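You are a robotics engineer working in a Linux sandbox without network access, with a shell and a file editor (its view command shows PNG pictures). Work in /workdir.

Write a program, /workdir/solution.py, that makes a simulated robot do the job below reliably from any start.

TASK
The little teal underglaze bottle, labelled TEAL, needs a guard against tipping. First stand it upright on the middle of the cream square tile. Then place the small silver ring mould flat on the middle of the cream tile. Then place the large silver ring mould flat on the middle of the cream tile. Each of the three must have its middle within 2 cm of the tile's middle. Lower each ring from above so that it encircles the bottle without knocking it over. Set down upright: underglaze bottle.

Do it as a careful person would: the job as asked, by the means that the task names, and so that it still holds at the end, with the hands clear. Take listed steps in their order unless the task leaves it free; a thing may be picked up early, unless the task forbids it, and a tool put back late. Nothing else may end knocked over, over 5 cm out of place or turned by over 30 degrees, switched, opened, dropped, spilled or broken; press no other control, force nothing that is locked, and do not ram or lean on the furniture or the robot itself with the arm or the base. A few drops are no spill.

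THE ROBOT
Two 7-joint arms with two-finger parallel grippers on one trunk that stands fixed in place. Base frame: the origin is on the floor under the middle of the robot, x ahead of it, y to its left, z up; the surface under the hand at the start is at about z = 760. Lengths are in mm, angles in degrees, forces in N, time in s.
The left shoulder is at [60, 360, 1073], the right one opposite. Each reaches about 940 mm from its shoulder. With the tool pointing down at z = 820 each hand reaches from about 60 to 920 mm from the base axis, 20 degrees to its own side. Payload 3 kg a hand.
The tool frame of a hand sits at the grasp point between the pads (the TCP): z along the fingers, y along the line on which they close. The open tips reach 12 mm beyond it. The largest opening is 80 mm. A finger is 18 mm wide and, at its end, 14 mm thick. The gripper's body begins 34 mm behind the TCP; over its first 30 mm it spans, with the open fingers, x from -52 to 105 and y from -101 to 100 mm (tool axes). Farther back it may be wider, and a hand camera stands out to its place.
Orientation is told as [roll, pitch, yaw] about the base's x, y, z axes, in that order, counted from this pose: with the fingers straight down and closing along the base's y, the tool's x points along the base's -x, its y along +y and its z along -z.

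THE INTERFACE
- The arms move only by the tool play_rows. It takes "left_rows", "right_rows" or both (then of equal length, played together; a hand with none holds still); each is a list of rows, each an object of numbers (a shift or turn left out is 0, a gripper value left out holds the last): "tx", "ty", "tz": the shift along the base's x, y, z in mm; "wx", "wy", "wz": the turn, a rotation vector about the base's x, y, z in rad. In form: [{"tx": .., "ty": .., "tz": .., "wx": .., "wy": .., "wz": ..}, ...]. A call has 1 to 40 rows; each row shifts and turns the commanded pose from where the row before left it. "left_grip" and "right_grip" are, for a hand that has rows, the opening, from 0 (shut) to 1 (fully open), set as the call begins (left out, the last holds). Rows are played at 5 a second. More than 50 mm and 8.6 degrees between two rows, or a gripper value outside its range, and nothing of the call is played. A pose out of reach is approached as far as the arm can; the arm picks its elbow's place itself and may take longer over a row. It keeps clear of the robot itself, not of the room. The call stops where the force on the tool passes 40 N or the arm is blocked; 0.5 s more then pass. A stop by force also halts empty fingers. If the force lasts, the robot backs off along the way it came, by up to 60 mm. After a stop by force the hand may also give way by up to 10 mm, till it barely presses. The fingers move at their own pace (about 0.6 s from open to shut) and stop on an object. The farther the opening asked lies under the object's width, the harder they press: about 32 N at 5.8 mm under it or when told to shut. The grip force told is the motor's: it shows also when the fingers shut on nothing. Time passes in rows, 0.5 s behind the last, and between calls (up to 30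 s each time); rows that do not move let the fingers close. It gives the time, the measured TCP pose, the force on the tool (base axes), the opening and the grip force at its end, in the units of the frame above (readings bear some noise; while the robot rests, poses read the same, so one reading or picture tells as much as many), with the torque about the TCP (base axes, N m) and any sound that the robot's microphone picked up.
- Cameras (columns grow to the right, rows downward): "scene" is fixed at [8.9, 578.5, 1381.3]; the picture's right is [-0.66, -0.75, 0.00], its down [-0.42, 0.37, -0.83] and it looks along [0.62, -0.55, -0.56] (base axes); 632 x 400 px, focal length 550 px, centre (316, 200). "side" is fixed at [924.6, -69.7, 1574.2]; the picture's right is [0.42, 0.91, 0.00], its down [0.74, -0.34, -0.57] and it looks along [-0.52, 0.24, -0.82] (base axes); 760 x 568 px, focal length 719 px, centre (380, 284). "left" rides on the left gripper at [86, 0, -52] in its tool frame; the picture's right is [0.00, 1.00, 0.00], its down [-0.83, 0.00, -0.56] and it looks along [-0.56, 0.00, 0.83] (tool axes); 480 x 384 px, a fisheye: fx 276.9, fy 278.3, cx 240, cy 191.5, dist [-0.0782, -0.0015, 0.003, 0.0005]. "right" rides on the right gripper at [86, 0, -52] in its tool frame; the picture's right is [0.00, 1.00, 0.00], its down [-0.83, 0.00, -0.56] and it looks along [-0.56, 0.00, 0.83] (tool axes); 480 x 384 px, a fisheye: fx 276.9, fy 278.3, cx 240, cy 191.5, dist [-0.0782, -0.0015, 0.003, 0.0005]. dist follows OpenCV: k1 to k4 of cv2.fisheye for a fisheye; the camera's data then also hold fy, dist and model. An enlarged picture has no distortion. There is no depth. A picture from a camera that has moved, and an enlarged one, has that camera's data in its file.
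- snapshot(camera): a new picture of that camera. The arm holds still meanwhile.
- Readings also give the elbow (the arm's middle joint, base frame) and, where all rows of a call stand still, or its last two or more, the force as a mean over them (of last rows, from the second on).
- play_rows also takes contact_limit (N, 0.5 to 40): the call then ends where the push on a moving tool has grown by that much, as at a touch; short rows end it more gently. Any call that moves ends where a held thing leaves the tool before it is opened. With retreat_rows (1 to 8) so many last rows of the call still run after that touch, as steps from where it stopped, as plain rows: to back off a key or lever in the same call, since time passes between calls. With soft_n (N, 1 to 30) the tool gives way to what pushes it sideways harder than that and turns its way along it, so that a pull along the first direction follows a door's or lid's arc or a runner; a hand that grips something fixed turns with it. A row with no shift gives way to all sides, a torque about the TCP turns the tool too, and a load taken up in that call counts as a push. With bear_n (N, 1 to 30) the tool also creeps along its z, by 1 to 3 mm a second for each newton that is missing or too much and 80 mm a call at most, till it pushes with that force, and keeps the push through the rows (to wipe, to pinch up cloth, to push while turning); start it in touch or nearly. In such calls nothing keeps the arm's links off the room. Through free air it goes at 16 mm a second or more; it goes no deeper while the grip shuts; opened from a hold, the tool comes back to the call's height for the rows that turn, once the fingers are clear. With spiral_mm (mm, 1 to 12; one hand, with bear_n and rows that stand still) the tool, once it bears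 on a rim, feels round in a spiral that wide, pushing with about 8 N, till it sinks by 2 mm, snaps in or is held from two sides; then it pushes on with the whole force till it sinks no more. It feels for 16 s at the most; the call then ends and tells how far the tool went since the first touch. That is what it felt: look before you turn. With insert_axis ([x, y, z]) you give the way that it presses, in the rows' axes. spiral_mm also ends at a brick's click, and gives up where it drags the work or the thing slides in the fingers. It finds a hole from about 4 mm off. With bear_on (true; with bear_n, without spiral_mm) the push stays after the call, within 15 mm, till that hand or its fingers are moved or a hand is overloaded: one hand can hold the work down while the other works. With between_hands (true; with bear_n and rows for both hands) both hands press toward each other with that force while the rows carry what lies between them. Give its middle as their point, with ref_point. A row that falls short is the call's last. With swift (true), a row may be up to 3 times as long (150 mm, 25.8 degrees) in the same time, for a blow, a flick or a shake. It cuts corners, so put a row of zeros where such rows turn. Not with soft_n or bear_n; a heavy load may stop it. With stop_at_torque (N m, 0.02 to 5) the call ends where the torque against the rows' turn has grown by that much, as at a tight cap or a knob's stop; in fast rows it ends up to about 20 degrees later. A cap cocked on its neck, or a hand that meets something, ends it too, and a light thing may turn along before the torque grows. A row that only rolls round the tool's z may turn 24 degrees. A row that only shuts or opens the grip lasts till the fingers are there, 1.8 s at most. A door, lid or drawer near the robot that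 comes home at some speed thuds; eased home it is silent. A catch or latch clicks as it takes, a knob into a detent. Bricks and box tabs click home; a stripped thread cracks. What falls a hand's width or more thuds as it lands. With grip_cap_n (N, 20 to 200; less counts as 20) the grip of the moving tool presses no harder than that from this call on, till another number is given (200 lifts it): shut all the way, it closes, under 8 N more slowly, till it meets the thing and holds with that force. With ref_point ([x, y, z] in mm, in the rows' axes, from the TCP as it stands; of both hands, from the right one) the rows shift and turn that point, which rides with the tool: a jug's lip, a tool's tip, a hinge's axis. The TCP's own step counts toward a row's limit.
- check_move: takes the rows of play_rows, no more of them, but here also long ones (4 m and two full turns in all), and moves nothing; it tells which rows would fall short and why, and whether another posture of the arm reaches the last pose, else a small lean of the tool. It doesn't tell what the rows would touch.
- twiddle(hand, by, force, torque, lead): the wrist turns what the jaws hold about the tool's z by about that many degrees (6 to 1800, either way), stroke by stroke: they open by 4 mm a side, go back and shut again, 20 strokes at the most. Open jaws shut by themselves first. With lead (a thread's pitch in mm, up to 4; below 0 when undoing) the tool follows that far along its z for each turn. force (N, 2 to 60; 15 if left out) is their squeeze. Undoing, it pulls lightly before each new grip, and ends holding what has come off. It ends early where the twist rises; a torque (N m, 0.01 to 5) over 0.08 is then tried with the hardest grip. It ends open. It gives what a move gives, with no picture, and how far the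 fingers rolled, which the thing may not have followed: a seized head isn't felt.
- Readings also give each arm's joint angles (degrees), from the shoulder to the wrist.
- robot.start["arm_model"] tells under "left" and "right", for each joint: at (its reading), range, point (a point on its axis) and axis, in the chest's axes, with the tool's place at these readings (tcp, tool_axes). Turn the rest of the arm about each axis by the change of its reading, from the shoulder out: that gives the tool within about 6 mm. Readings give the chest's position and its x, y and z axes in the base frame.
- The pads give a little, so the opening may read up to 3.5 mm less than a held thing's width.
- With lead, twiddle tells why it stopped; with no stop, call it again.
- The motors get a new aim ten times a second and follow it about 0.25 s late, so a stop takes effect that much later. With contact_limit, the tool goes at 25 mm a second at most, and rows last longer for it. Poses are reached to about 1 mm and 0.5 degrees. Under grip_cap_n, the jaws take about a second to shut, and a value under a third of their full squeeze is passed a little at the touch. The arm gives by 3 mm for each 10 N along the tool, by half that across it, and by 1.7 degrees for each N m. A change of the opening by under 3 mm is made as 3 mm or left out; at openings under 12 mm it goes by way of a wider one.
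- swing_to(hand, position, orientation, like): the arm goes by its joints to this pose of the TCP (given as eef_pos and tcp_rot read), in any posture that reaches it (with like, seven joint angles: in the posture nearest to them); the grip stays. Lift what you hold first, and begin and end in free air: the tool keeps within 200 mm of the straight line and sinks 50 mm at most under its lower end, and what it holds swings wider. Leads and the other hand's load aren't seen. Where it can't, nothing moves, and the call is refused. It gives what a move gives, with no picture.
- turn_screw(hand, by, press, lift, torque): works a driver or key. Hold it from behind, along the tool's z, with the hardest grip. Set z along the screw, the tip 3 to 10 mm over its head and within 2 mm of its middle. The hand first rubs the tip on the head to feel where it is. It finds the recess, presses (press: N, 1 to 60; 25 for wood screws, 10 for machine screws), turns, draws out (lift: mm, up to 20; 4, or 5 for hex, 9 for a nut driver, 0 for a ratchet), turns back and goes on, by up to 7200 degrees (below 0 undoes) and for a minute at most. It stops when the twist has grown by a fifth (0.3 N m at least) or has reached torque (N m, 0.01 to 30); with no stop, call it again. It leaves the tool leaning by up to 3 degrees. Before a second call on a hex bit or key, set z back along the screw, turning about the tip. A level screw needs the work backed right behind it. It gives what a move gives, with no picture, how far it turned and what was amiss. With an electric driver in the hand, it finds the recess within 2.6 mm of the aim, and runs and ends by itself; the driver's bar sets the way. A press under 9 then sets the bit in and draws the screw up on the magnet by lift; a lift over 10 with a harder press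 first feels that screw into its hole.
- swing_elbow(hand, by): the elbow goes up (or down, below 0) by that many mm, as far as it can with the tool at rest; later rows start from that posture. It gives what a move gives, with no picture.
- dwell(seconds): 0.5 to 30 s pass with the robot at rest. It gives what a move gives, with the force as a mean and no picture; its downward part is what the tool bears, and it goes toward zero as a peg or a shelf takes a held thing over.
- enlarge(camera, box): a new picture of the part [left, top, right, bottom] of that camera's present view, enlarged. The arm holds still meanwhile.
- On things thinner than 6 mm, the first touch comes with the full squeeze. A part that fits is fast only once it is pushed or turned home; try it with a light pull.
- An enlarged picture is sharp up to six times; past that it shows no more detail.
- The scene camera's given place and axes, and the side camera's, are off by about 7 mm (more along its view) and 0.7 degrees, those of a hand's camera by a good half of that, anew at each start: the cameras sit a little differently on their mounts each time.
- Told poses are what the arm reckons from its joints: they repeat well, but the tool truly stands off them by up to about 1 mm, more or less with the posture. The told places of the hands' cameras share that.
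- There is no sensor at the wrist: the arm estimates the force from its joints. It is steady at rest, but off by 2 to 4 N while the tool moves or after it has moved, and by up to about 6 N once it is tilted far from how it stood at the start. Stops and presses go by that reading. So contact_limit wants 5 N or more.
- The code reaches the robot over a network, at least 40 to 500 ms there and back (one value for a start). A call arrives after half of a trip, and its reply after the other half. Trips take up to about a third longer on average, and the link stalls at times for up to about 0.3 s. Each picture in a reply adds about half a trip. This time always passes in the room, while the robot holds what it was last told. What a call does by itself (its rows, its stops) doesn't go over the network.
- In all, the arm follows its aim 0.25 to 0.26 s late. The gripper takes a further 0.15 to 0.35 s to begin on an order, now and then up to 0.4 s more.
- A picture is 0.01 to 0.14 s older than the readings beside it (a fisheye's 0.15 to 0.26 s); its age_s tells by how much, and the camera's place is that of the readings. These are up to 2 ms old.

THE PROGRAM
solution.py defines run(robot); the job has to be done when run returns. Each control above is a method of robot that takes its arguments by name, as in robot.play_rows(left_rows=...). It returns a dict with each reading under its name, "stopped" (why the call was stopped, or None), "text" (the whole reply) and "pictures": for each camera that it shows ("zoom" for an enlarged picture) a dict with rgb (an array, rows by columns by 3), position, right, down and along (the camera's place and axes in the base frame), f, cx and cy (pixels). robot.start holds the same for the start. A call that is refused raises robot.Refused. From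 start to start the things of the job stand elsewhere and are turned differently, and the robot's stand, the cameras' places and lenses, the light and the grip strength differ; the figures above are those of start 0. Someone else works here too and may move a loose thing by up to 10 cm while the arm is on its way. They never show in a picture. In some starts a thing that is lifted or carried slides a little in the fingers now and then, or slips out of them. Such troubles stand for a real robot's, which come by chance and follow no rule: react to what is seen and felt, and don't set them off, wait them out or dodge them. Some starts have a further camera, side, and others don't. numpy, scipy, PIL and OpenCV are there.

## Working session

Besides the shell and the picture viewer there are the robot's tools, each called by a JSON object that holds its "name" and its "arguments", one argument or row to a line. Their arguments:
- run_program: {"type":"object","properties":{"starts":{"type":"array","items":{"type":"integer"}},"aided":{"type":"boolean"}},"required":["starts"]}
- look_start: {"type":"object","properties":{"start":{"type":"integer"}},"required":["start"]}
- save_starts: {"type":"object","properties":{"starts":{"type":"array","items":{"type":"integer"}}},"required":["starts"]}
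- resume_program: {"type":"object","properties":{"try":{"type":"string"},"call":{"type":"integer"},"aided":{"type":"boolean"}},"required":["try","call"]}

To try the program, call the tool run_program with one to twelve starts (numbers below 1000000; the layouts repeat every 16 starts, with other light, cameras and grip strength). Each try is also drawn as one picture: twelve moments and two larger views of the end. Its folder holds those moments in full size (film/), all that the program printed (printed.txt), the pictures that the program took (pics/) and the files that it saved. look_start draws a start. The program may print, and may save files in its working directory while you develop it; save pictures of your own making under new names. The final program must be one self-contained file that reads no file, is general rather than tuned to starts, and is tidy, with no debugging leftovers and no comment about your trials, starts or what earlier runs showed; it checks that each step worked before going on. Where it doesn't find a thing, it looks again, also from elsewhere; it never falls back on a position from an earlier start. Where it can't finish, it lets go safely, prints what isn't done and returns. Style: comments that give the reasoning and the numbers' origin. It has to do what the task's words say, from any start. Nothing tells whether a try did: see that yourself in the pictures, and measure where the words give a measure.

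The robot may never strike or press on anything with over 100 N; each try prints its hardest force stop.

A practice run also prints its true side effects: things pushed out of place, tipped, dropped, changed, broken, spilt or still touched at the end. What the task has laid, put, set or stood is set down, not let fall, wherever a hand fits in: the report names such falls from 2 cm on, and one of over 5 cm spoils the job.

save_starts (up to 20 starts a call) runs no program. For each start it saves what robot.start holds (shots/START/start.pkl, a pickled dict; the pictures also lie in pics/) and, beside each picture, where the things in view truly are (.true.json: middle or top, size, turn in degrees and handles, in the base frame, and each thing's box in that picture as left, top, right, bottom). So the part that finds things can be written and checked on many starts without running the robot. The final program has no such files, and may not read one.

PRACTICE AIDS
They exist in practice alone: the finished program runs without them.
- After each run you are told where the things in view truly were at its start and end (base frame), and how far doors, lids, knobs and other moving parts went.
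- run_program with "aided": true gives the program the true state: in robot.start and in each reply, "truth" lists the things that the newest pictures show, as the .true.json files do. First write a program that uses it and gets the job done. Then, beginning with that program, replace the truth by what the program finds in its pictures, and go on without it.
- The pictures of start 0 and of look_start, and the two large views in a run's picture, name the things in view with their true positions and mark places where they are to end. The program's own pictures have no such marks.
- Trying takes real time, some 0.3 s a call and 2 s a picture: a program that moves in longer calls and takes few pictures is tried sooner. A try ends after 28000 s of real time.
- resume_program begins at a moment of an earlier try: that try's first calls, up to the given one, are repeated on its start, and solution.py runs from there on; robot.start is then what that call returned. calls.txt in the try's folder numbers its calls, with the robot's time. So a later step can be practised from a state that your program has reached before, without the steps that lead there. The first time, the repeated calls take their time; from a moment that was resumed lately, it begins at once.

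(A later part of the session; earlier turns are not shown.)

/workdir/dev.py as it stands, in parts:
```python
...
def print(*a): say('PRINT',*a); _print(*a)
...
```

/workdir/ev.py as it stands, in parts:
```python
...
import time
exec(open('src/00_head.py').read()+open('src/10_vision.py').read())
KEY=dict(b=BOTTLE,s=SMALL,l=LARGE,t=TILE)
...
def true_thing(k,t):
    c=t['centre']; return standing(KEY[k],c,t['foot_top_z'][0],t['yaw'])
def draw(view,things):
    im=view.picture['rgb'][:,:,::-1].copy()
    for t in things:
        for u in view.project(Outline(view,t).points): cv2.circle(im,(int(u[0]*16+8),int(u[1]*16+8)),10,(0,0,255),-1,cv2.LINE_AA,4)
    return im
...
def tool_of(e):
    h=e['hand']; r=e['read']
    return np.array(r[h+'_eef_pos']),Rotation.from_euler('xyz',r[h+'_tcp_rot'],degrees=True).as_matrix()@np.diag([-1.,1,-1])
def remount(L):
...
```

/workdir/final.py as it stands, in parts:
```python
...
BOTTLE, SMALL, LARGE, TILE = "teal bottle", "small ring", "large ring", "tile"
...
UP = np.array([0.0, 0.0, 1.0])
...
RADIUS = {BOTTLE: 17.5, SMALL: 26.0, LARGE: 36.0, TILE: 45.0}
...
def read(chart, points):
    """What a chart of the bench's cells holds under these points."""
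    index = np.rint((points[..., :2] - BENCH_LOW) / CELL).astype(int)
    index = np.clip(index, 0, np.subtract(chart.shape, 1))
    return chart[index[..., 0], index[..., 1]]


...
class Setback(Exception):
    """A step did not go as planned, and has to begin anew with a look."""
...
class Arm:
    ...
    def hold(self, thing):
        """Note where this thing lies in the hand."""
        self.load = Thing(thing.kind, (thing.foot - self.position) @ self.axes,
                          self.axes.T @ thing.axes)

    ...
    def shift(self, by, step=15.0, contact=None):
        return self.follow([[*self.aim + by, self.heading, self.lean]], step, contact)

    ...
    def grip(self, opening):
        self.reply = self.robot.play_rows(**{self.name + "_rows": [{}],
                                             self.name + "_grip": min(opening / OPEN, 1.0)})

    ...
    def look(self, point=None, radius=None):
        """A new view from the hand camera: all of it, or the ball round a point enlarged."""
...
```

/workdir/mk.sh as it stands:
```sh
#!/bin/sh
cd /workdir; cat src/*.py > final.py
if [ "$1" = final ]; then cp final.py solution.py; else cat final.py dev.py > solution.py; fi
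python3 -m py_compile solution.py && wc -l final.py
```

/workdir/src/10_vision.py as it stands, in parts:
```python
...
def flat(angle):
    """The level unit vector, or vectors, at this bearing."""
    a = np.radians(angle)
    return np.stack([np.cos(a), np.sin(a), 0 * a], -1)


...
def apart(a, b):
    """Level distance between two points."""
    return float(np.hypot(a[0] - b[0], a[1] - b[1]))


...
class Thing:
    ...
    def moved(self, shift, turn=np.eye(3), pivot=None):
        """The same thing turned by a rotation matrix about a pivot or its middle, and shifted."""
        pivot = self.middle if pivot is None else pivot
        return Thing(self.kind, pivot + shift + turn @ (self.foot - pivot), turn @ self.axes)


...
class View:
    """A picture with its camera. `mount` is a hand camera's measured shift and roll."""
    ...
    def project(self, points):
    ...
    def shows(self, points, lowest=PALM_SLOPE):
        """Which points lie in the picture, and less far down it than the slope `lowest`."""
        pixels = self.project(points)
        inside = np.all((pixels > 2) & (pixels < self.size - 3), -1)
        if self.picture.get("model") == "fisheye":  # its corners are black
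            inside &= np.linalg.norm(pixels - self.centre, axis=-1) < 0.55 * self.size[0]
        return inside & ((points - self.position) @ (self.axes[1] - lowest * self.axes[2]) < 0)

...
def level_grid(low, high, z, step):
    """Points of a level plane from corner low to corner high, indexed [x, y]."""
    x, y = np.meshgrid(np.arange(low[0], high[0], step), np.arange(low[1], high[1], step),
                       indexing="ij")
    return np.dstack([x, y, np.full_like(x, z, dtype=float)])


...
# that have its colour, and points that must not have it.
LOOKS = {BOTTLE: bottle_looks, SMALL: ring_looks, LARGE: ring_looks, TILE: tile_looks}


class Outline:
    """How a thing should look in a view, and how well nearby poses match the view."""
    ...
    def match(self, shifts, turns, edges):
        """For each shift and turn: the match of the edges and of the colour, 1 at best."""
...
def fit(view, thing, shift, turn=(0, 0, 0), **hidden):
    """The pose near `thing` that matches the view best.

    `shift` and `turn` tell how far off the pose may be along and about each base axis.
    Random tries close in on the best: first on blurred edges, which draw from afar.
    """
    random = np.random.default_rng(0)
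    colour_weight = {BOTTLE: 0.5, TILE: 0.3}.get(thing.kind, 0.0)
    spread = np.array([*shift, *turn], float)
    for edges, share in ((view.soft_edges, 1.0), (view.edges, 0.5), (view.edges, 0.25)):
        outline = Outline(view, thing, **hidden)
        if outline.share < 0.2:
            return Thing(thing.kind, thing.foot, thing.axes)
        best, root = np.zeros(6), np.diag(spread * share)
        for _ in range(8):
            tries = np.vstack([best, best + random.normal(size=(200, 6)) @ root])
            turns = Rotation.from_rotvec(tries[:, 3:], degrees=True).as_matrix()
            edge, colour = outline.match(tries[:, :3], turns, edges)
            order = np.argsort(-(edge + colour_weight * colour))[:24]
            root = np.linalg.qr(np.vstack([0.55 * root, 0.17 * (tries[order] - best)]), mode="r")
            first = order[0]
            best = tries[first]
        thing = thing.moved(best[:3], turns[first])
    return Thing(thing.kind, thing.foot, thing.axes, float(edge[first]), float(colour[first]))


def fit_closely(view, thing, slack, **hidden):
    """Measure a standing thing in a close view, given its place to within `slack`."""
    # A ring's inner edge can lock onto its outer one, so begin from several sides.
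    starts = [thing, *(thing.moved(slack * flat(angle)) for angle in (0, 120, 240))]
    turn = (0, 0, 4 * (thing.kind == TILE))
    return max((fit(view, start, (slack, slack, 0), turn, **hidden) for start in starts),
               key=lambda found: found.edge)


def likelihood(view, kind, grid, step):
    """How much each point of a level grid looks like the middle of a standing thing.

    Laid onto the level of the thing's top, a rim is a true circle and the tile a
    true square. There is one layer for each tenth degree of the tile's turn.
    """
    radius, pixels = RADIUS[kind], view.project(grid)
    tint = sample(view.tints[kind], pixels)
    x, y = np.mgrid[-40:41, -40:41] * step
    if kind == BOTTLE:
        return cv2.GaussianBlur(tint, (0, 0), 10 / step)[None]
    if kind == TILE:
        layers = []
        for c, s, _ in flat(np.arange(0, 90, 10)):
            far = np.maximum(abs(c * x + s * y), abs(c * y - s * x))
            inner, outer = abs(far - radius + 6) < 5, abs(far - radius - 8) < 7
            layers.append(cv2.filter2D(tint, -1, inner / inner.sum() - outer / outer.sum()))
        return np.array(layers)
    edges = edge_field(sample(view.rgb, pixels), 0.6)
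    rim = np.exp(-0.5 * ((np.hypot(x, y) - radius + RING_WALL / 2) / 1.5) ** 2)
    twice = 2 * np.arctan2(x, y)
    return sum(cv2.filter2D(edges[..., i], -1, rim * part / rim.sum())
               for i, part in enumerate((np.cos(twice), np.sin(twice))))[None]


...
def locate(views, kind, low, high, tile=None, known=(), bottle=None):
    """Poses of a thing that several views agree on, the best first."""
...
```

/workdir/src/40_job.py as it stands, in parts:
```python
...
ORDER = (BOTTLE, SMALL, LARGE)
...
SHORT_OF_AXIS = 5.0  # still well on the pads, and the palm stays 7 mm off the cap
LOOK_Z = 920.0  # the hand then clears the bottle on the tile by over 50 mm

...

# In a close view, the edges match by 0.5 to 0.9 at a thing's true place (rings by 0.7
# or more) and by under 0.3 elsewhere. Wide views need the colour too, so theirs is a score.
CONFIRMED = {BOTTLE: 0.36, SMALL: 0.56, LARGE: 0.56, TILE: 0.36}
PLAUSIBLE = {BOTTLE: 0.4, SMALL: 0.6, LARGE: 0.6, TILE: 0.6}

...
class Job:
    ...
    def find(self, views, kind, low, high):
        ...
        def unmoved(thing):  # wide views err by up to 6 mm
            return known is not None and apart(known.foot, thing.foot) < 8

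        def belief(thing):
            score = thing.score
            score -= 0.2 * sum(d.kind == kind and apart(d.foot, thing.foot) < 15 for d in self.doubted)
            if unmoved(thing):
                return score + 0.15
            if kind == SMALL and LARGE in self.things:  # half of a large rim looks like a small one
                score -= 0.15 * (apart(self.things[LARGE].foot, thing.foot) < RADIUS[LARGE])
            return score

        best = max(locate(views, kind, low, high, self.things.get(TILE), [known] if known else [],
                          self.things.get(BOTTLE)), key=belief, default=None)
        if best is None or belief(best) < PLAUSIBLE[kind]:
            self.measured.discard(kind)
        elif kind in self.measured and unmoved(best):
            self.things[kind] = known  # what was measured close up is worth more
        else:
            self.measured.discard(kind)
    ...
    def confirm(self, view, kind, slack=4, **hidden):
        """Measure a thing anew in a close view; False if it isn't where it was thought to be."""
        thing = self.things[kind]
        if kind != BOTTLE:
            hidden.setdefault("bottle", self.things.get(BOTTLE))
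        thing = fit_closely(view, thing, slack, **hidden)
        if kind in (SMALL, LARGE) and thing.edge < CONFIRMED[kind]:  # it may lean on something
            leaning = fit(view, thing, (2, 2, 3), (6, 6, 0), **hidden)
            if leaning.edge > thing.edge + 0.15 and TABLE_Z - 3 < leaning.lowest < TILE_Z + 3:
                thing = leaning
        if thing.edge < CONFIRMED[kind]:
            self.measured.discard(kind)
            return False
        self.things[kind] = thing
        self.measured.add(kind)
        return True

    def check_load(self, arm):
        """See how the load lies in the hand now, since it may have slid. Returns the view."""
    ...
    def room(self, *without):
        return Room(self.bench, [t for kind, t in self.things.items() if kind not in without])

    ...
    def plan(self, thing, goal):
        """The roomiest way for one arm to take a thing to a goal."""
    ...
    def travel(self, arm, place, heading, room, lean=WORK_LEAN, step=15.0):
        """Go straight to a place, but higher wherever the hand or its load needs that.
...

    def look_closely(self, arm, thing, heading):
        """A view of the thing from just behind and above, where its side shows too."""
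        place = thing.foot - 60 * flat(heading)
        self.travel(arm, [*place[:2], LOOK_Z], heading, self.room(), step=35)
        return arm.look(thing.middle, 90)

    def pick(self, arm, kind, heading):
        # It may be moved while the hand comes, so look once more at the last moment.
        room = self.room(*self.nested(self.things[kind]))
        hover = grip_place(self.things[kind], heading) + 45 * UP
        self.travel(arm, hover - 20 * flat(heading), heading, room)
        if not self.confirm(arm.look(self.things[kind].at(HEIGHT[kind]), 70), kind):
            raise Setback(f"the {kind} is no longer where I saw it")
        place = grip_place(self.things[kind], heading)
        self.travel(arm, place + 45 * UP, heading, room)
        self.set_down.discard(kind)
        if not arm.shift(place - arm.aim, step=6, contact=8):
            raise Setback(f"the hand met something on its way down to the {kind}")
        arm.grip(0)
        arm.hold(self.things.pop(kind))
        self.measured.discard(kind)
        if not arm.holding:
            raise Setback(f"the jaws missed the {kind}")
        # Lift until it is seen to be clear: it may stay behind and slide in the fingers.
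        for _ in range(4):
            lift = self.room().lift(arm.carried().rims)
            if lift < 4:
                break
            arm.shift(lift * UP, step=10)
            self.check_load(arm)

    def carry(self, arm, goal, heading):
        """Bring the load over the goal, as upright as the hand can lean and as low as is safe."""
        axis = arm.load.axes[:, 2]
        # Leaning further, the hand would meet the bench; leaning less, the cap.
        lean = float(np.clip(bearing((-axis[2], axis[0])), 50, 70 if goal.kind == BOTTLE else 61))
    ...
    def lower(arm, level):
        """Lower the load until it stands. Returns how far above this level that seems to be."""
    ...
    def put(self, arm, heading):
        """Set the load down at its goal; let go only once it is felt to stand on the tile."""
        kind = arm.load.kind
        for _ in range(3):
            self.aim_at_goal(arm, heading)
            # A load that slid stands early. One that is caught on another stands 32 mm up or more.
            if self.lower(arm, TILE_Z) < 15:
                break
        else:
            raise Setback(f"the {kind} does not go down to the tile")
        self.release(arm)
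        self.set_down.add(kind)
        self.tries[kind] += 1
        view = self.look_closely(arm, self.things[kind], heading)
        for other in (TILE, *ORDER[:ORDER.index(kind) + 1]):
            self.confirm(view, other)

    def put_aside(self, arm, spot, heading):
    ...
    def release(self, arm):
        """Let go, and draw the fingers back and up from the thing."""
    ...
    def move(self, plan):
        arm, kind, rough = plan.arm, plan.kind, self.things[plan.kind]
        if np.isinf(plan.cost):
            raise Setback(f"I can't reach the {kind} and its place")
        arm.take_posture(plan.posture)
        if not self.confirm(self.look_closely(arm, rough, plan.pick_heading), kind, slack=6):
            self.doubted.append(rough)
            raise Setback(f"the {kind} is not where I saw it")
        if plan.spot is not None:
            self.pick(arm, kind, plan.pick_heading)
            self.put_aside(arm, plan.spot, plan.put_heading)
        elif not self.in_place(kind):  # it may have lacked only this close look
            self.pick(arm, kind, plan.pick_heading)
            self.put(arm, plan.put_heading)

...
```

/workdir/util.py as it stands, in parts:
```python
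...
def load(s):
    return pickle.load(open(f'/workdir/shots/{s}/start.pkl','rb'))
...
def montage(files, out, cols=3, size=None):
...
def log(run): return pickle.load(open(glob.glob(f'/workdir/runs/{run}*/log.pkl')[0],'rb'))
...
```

```bash
cd /workdir && python3 - <<'E'
s=open('src/10_vision.py').read()
a=s.index('def fit_closely'); b=s.index('def likelihood')
s=s[:a]+'''def fit_closely(view, thing, slack, **hidden):
    """Measure a standing thing in a close view, given its place to within `slack`."""
    turn = (0, 0, 4 * (thing.kind == TILE))
    fits = [fit(view, thing, (slack, slack, 0), turn, **hidden)]
    # A ring's inner edge can lock onto its outer one, so also try every place round about.
    outline = Outline(view, thing, **hidden)
    if outline.share >= LEAST_SHARE:
        reach = np.full(2, 2.5 * slack)
        shifts = level_grid(-reach, reach, 0, 0.5).reshape(-1, 3)
        edge, _ = outline.match(shifts, np.eye(3)[None], view.edges)
        fits.append(fit(view, thing.moved(shifts[np.argmax(edge)]), (0.5, 0.5, 0), turn, **hidden))
    return max(fits, key=lambda found: found.edge)


'''+s[b:]
s=s.replace('''        if outline.share < 0.2:
''','''        if outline.share < LEAST_SHARE:
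''')
s=s.replace('''LOOKS = {BOTTLE: bottle_looks, SMALL: ring_looks, LARGE: ring_looks, TILE: tile_looks}
''','''LOOKS = {BOTTLE: bottle_looks, SMALL: ring_looks, LARGE: ring_looks, TILE: tile_looks}
LEAST_SHARE = 0.2  # with less of its outline in sight, a thing can't be told from clutter
''')
open('src/10_vision.py','w').write(s)
E
(time python3 t16.py '01[234]*') 2>&1 | tail -32
```

```text
bad 014_start32 13 ('s', 'pick', 1) 0.35007200352711254 [17.32  6.78  0.  ]
bad 014_start44 27 ('t', 'check', 2) 0.0 [-5.01  1.07  0.  ]
('b', 'check', 3) 30 edge min/med 0.58 0.68 err max 1.9 false [0.22 0.23 0.31]
('b', 'check', 4) 29 edge min/med 0.84 0.87 err max 1.7 false [0.08 0.27 0.31]
('b', 'look_', 1) 28 edge min/med 0.54 0.59 err max 2.7 false [0.28 0.29 0.47]
('b', 'look_', 2) 31 edge min/med 0.46 0.59 err max 2.1 false [0.23 0.23 0.26]
('b', 'look_', 3) 29 edge min/med 0.58 0.66 err max 2.0 false [0.44 0.44 0.46]
('b', 'look_', 4) 29 edge min/med 0.58 0.68 err max 2.2 false [0.27 0.33 0.43]
('b', 'pick', 1) 28 edge min/med 0.63 0.7 err max 1.7 false [0.24 0.25 0.34]
('b', 'pick', 2) 1 edge min/med 0.75 0.75 err max 0.6 false [0.24]
('b', 'pick', 3) 1 edge min/med 0.69 0.69 err max 0.2 false [0.11]
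('b', 'pick', 4) 1 edge min/med 0.7 0.7 err max 0.5 false [0.11]
('l', 'look_', 1) 32 edge min/med 0.68 0.79 err max 2.2 false [0.31 0.41 0.45]
('l', 'look_', 4) 29 edge min/med 0.68 0.77 err max 2.7 false [0.44 0.5  0.5 ]
('l', 'pick', 1) 33 edge min/med 0.53 0.76 err max 2.4 false [0.25 0.25 0.39]
('l', 'pick', 4) 1 edge min/med 0.75 0.75 err max 0.8 false [0.06]
('s', 'check', 4) 29 edge min/med 0.62 0.68 err max 3.6 false [0.25 0.26 0.28]
('s', 'look_', 1) 32 edge min/med 0.7 0.78 err max 2.2 false [0.46 0.48 0.52]
('s', 'look_', 3) 29 edge min/med 0.67 0.73 err max 1.9 false [0.35 0.36 0.4 ]
('s', 'look_', 4) 29 edge min/med 0.75 0.77 err max 2.9 false [0.48 0.49 0.5 ]
('s', 'pick', 1) 30 edge min/med 0.35 0.8 err max 18.6 false [0.33 0.39 0.41]
('s', 'pick', 3) 1 edge min/med 0.84 0.84 err max 1.0 false [0.18]
('s', 'pick', 4) 1 edge min/med 0.84 0.84 err max 0.8 false []
('t', 'check', 2) 30 edge min/med 0.0 0.73 err max 5.1 false [0.29 0.29 0.37]
('t', 'look_', 2) 31 edge min/med 0.6 0.68 err max 3.2 false [0.36 0.36 0.37]
('t', 'look_', 3) 29 edge min/med 0.62 0.67 err max 3.1 false [0.2  0.23 0.34]
('t', 'look_', 4) 29 edge min/med 0.59 0.64 err max 2.6 false [0.31 0.36 0.37]

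real	2m10.970s
user	2m11.087s
sys	0m1.159s
```

```bash
cd /workdir && cat > t18.py <<'E'
from ev import *
inv={v:k for k,v in KEY.items()}
ims=[]
for d in sorted(glob.glob('runs/01[234]*')):
  run=d[5:]; L=log(run); remount(L)
  for i,e in enumerate(L):
    if e['tag']!='pick': continue
    v=View(e['pic'],e['mount']); T={k:true_thing(inv[k],t) for k,t in e['truth'].items()}
    for k in (SMALL,LARGE):
        if k not in T: continue
        t=T[k]; u=v.project(t.middle)
        if np.linalg.norm(u-v.size/2)>0.25*v.size[0] or not v.shows(t.middle): continue
        f=fit_closely(v,t,4,bottle=T.get(BOTTLE))
        if f.edge<.68: print(run,i,k,round(f.edge,2),f.foot-t.foot,tool_of(e)[0]-t.foot); ims.append(draw(v,[f]))
montage(ims[:4],'viz/a.png',2,size=(500,500))
E
python3 t18.py
```

```text
013_start25 16 large ring 0.53 [-0.32 -0.28  0.  ] [  23.1 -104.7   90. ]
013_start26 36 large ring 0.58 [0.09 1.31 0.  ] [-18.3 -15.1  71.8]
014_start32 13 small ring 0.28 [ 1.01 -0.92  0.  ] [67.1 55.7 89.9]
```

View /workdir/viz/a.png

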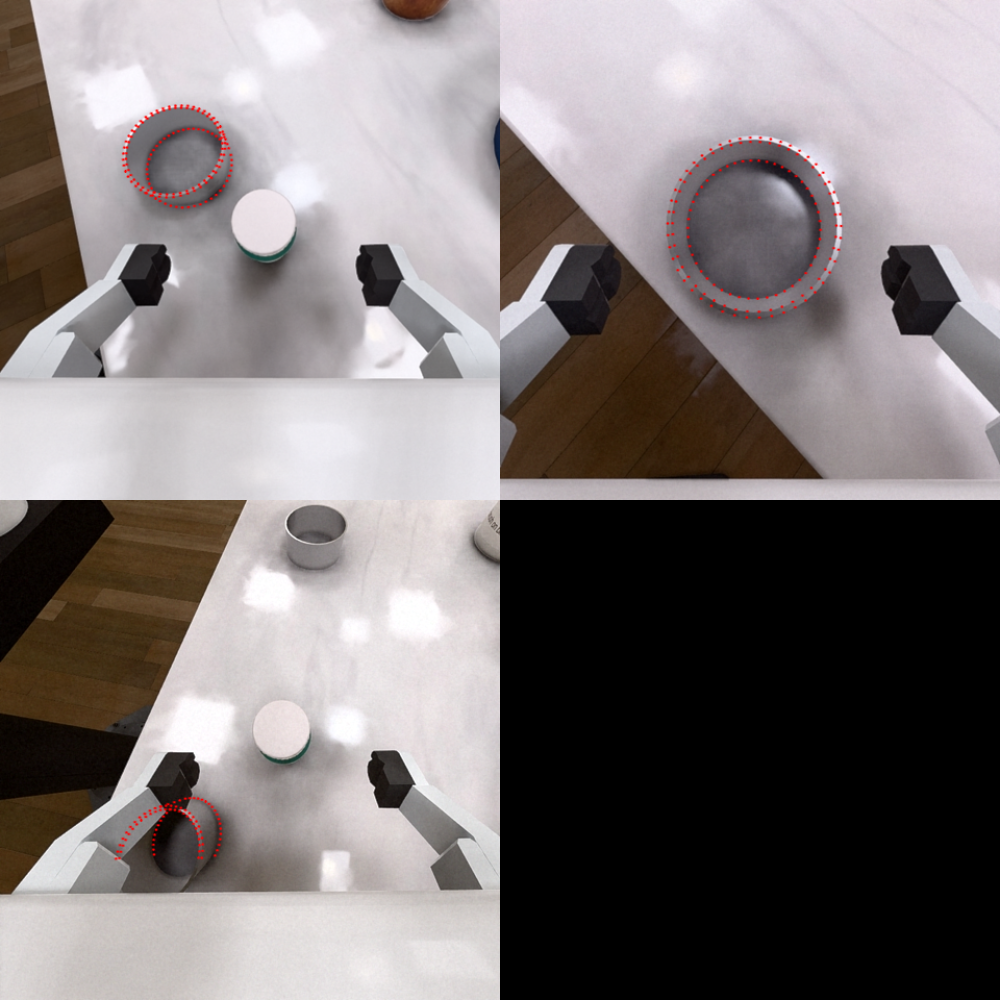

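```bash
cd /workdir && python3 - <<'E'
s=open('src/40_job.py').read()
def rep(a,b):
    global s
    assert s.count(a)==1,a
    s=s.replace(a,b)
rep('''# In a close view, the edges match by 0.5 to 0.9 at a thing's true place (rings by 0.7
# or more) and by under 0.3 elsewhere. Wide views need the colour too, so theirs is a score.
CONFIRMED = {BOTTLE: 0.36, SMALL: 0.56, LARGE: 0.56, TILE: 0.36}
''','''# In a close view, the edges match by 0.6 to 0.9 at a thing's true place (the bottle's from
# 0.45 on) and mostly by under 0.4 elsewhere. Wide views need the colour too, so theirs is a score.
CONFIRMED = {BOTTLE: 0.38, SMALL: 0.52, LARGE: 0.52, TILE: 0.42}
''')
rep('''        def belief(thing):
            score = thing.score
            score -= 0.2 * sum(d.kind == kind and apart(d.foot, thing.foot) < 15 for d in self.doubted)
            if unmoved(thing):
                return score + 0.15
            if kind == SMALL and LARGE in self.things:  # half of a large rim looks like a small one
                score -= 0.15 * (apart(self.things[LARGE].foot, thing.foot) < RADIUS[LARGE])
            return score

        best = max(locate(views, kind, low, high, self.things.get(TILE), [known] if known else [],
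                          self.things.get(BOTTLE)), key=belief, default=None)
        if best is None or belief(best) < PLAUSIBLE[kind]:
''','''        def belief(thing):
            if unmoved(thing):
                return thing.score + 0.15
            if kind == SMALL and LARGE in self.things:  # half of a large rim looks like a small one
                return thing.score - 0.15 * (apart(self.things[LARGE].foot, thing.foot) < RADIUS[LARGE])
            return thing.score

        def doubts(thing):
            return sum(d.kind == kind and apart(d.foot, thing.foot) < 15 for d in self.doubted)

        found = locate(views, kind, low, high, self.things.get(TILE), [known] if known else [],
                       self.things.get(BOTTLE))
        best = max((thing for thing in found if belief(thing) > PLAUSIBLE[kind]),
                   key=lambda thing: belief(thing) - 0.2 * doubts(thing), default=None)
        if best is None:
''')
rep("if kind in (SMALL, LARGE) and thing.edge < CONFIRMED[kind]:  # it may lean on something","if kind in (SMALL, LARGE) and thing.edge < 0.6:  # it may lean on something")
rep('''    def look_closely(self, arm, thing, heading):
        """A view of the thing from just behind and above, where its side shows too."""
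        place = thing.foot - 60 * flat(heading)
        self.travel(arm, [*place[:2], LOOK_Z], heading, self.room(), step=35)
        return arm.look(thing.middle, 90)
''','''    def look_closely(self, arm, kinds, heading):
        """Measure things that stand in one place. Returns whether all of them were there.

        From just behind and above, their sides show too. Should that view fail,
        one from nearer has other shadows and reflections.
        """
        thing = self.things[kinds[-1]]
        for behind in (60, 20):
            place = thing.foot - behind * flat(heading)
            self.travel(arm, [*place[:2], LOOK_Z], heading, self.room(), step=35)
            view = arm.look(thing.middle, 90)
            kinds = [kind for kind in kinds if not self.confirm(view, kind, slack=5)]
            if not kinds:
                return True
        return False
''')
rep('''        view = self.look_closely(arm, self.things[kind], heading)
        for other in (TILE, *ORDER[:ORDER.index(kind) + 1]):
            self.confirm(view, other)
''','''        self.look_closely(arm, (TILE, *ORDER[:ORDER.index(kind) + 1]), heading)
''')
rep('''        if not self.confirm(self.look_closely(arm, rough, plan.pick_heading), kind, slack=6):
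''','''        if not self.look_closely(arm, [kind], plan.pick_heading):
''')
rep('''        arm.grip(0)
        arm.hold(self.things.pop(kind))
        self.measured.discard(kind)
        if not arm.holding:
            raise Setback(f"the jaws missed the {kind}")
''','''        arm.grip(0)
        thing = self.things.pop(kind)
        self.measured.discard(kind)
        arm.hold(thing)
        gripped = arm.load
        if not arm.holding:
            raise Setback(f"the jaws missed the {kind}")
''')
rep('''            arm.shift(lift * UP, step=10)
            self.check_load(arm)
''','''            arm.shift(lift * UP, step=10)
            self.check_load(arm)
            if np.linalg.norm(arm.load.middle - gripped.middle) > MOST_SLIDE[kind]:
                self.lower(arm, thing.lowest)
                self.release(arm)
                raise Setback(f"the {kind} slid too far in the fingers")
''')
rep('''LOOK_Z = 920.0''','''MOST_SLIDE = {BOTTLE: 25.0, SMALL: 15.0, LARGE: 15.0}  # beyond this, only the pads' corners hold
LOOK_Z = 920.0''')
open('src/40_job.py','w').write(s)
E
./mk.sh; grep -n "in \[" runs/01[34]*/full.txt | python3 -c "
import sys,re
for l in sys.stdin:
    x,y,z=map(int,re.search(r'in \[(-?\d+),(-?\d+),(-?\d+)\]',l).groups())
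    if abs(x-5)>4 or min(abs(z+27),abs(z+45))>4: print(l.strip()[5:150])
"; for s in 18 25 33; do grep -B4 -A2 -h "not in the hand\|left the hand" runs/01*_start$s/full.txt | cut -c1-210; echo; done
```

```text
1262 final.py
013_start29/full.txt:8:   #14 hold b[651,21,772]d[1,0,-6] 0.79/0.0 in [7,-1,-50] w 33.8 F [1,1,-2]
013_start29/full.txt:9:   #15 hold b[651,21,778]d[1,0,-6] 0.77/0.0 in [7,-1,-50] w 33.8 F [1,1,-2]
013_start29/full.txt:10:   #16 hold b[575,-154,786]d[2,0,-6] 0.79/0.0 in [7,0,-50] w 33.8 F [0,0,-2]
014_start40/full.txt:23:   #27 hold s[569,-256,866]d[-1,1,-1] 0.74/1.0 in [10,0,-45] w 47.4 F [1,-4,1]
014_start44/full.txt:8:   #14 hold b[629,17,765]t16d[-10,-1,2] 0.84/0.0 in [-16,-5,-59] w 32.8 F [0,2,-3]
014_start44/full.txt:9:   #15 hold b[642,12,757]t7d[-3,-4,-3] 0.75/0.0 in [-1,-9,-84] w 28.7 F [-2,2,-2]
014_start44/full.txt:10:   #16 hold b[642,12,780]t7d[-4,-4,-3] 0.69/0.0 in [-2,-9,-85] w 28.7 F [-1,2,-4]
014_start44/full.txt:11:   #17 hold b[772,-196,789]t6d[-4,-3,-5]T5 0.68/0.0 in [-1,-8,-85] w 28.7 F [-3,3,-2]
```

```bash
cd /workdir && ls runs | tr '\n' ' '; echo; grep -l "Looking again" runs/01*/full.txt | while read f; do echo $f; grep -B3 -A2 -h "Looking again" $f | cut -c1-200 | head -14; done 2>/dev/null | head -90
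```

```text
002_start0 003_start0 004_start0 005_start1 005_start2 005_start3 005_start4 005_start5 005_start6 006_start3 007_start3 008_start3 009_start6 010_start0 010_start11 010_start12 010_start14 010_start15 010_start6 010_start7 010_start9 011_start15 012_start12 012_start14 012_start15 012_start8 013_start16 013_start17 013_start18 013_start19 013_start20 013_start21 013_start22 013_start23 013_start25 013_start26 013_start27 013_start29 014_start32 014_start33 014_start34 014_start35 014_start36 014_start38 014_start40 014_start42 014_start44 014_start45 014_start46 014_start47 
runs/011_start15/full.txt
   #27 hold s[557,-189,943]d[-1,-1,-1] 0.66/1.0 in [4,-1,-29] w 47.9 F [0,0,-1]
   #27 aim_at_goal b[558,-189,769]d[0,1,0] 0.64/0.0
   stop: stopped in row 36 (right hand): the force on the tool changed by as much as was asked; the
PRINT Looking again: I can't see how the small ring lies in the hand.
0s c109 #34 survey t[563,-188,760]d[2,4,0] 0.63/1.0 | b[558,-189,769]d[0,1,0] 0.64/0.0 | l[707,-98,760]d[0,2,0] 0.51/0.9 | s[693,-306,760]d[3,3,0] 0.55/1.0 open ['s', 'l']
move small ring right 1 -20 -6 cost 3.9 None
--
   #38 hold s[554,-187,933]t4d[0,0,-1]T5 0.70/1.0 in [4,0,-37] w 47.6 F [2,0,0]
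   #38 aim_at_goal b[559,-189,769]d[1,1,0] 0.60/0.0
   stop: stopped in row 34 (right hand): the force on the tool changed by as much as was asked; the
PRINT Looking again: I can't see how the small ring lies in the hand.
   stop: stopped in row 6 (right hand): the force on the tool changed by as much as was asked; the 
0s c146 #45 survey t[560,-189,760]d[-1,3,0] 0.59/1.0 | b[559,-189,769]d[1,1,0] 0.60/0.0 | l[707,-98,760]d[0,2,0] 0.55/1.0 | s[690,-308,760]d[0,2,0] 0.64/1.0 open ['s', 'l']
--
runs/013_start18/full.txt
   #23 move s[664,-229,729]t5d[-6,10,-31] 0.57/1.0
  !! small ring moved [669.0, -238.0, 776.0] [679.0, -168.0, 776.0] 0
   #24 pick NOT small ring
PRINT Looking again: the small ring is no longer where I saw it.
141s c85 #30 survey t[604,33,760]d[2,-1,0] 0.67/1.0 | b[608,30,769]d[3,0,0] 0.63/0.7 | l[678,281,760]d[2,0,0] 0.58/1.0 | s[682,-169,760]d[3,-1,0] 0.56/1.0 open ['s', 'l']
move small ring right 1 -28 -5 cost 0.2 None
--
   #43 hold l[677,281,760]d[1,-1,0] 0.79/1.0 in [6,-1,-27] w 67.5 F [1,0,2]
   #44 hold l[676,282,777]d[1,0,-1] 0.69/1.0 in [6,0,-27] w 67.5 F [0,0,0]
   stop: row 14 (left hand): the held thing left the tool; the commanded pose i
PRINT Looking again: the left arm stopped: stopped in row 14 (left hand): the held thing left the tool; the commanded pose is now the measured one.
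256s c149 #50 survey t[601,35,760]d[-1,1,0] 0.68/1.0 | b[606,31,769]d[1,1,0] 0.65/0.9 | l[637,190,760]d[1,-1,0] 0.53/1.0 | s[605,30,769]d[0,0,0] 0.75/0.6 open ['l']
move large ring right 1 -6 -4 cost 1.3 None
runs/013_start25/full.txt
   #27 hold s[809,-170,760]d[1,1,0] 0.74/1.0 in [5,0,-27] w 48.3 F [0,0,2]
   #28 hold s[809,-170,778]d[1,1,0] 0.70/1.0 in [5,1,-28] w 48.3 F [0,-1,0]
   stop: row 6 (right hand): the held thing left the tool; the commanded pose i
PRINT Looking again: the right arm stopped: stopped in row 6 (right hand): the held thing left the tool; the commanded pose is now the measured one.
186s c106 #34 survey t[684,-71,760]d[-3,1,0] 0.74/1.0 | b[686,-72,769]d[0,1,0] 0.59/0.8 | l[665,200,760]d[-1,-2,0] 0.56/1.0 | s[807,-172,760]d[1,-1,0] 0.71/1.0 open ['s', 'l']
move small ring right -1 44 50 cost 2.5 None
runs/014_start33/full.txt
   #25 hold s[632,-187,763]d[0,1,0] 0.64/1.0 in [5,0,-42] w 48.6 F [2,3,-7]
   #26 hold s[632,-187,778]d[0,1,0] 0.72/1.0 in [5,0,-42] w 48.6 F [0,3,-7]
   stop: row 12 (right hand): the held thing left the tool; the commanded pose 
PRINT Looking again: the right arm stopped: stopped in row 12 (right hand): the held thing left the tool; the commanded pose is now the measured one.
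199s c98 #32 survey t[555,106,760]d[0,-1,0] 0.70/1.0 | b[556,108,769]d[1,0,0] 0.62/0.8 | l[723,231,760]d[3,0,0] 0.55/1.0 | s[617,-146,760]d[0,2,0] 0.54/1.0 open ['s', 'l']
move small ring right 1 -19 3 cost 0.0 None
--
   #45 hold l[720,231,760]d[0,-1,0] 0.80/1.0 in [6,-1,-27] w 68.2 F [-2,0,2]
   #46 hold l[719,232,778]d[-1,1,0] 0.70/1.0 in [6,0,-27] w 68.2 F [0,-1,0]
   stop: row 11 (left hand): the held thing left the tool; the commanded pose i
PRINT Looking again: the left arm stopped: stopped in row 11 (left hand): the held thing left the tool; the commanded pose is now the measured one.
343s c162 #52 survey t[555,109,760]d[0,2,0] 0.68/1.0 | b[555,109,769]d[0,1,0] 0.63/0.9 | l[689,195,760]d[1,-1,0] 0.55/1.0 | s[555,110,769]d[0,2,0] 0.67/0.6 open ['l']
move large ring left -1 -50 -52 cost 2.2 None
runs/014_start34/full.txt
103s c66 #22 survey t[602,33,760]d[0,-1,0] 0.60/1.0 | b[602,32,769]d[0,-1,0] 0.59/0.7 | l[679,278,760]d[3,-3,0] 0.57/1.0 | s[671,-240,760]d[2,-2,0] 0.55/1.0 open ['s', 'l']
move small ring right 1 -79 -4 cost 6.5 None
   #23 move NOT small ring
PRINT Looking again: the small ring is not where I saw it.
135s c82 #29 survey t[602,33,760]d[0,-1,0] 0.60/1.0 | b[602,32,769]d[0,-1,0] 0.59/0.7 | l[678,279,760]d[2,-2,0] 0.60/1.0 | s[672,-238,760]d[3,0,0] 0.56/1.0 open ['s', 'l']
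move small ring right 1 -79 -4 cost 6.0 None
   #30 move NOT small ring
PRINT Looking again: the small ring is not where I saw it.
167s c98 #36 survey t[602,33,760]d[0,-1,0] 0.60/1.0 | b[602,32,769]d[0,-1,0] 0.59/0.7 | l[678,280,760]d[2,-1,0] 0.58/1.0 open ['s', 'l']
PRINT Looking again: I can't find the small ring.
194s c112 #42 survey t[602,33,760]d[0,-1,0] 0.60/1.0 | b[602,32,769]d[0,-1,0] 0.59/0.7 | l[679,277,760]d[3,-4,0] 0.56/1.0 | s[602,30,769]d[-67,268,9] 0.38/0.8 open ['s', 'l']
move small ring left 1 9 9 cost 0.0 None
   #43 move NOT small ring
PRINT Looking again: the small ring is not where I saw it.
```

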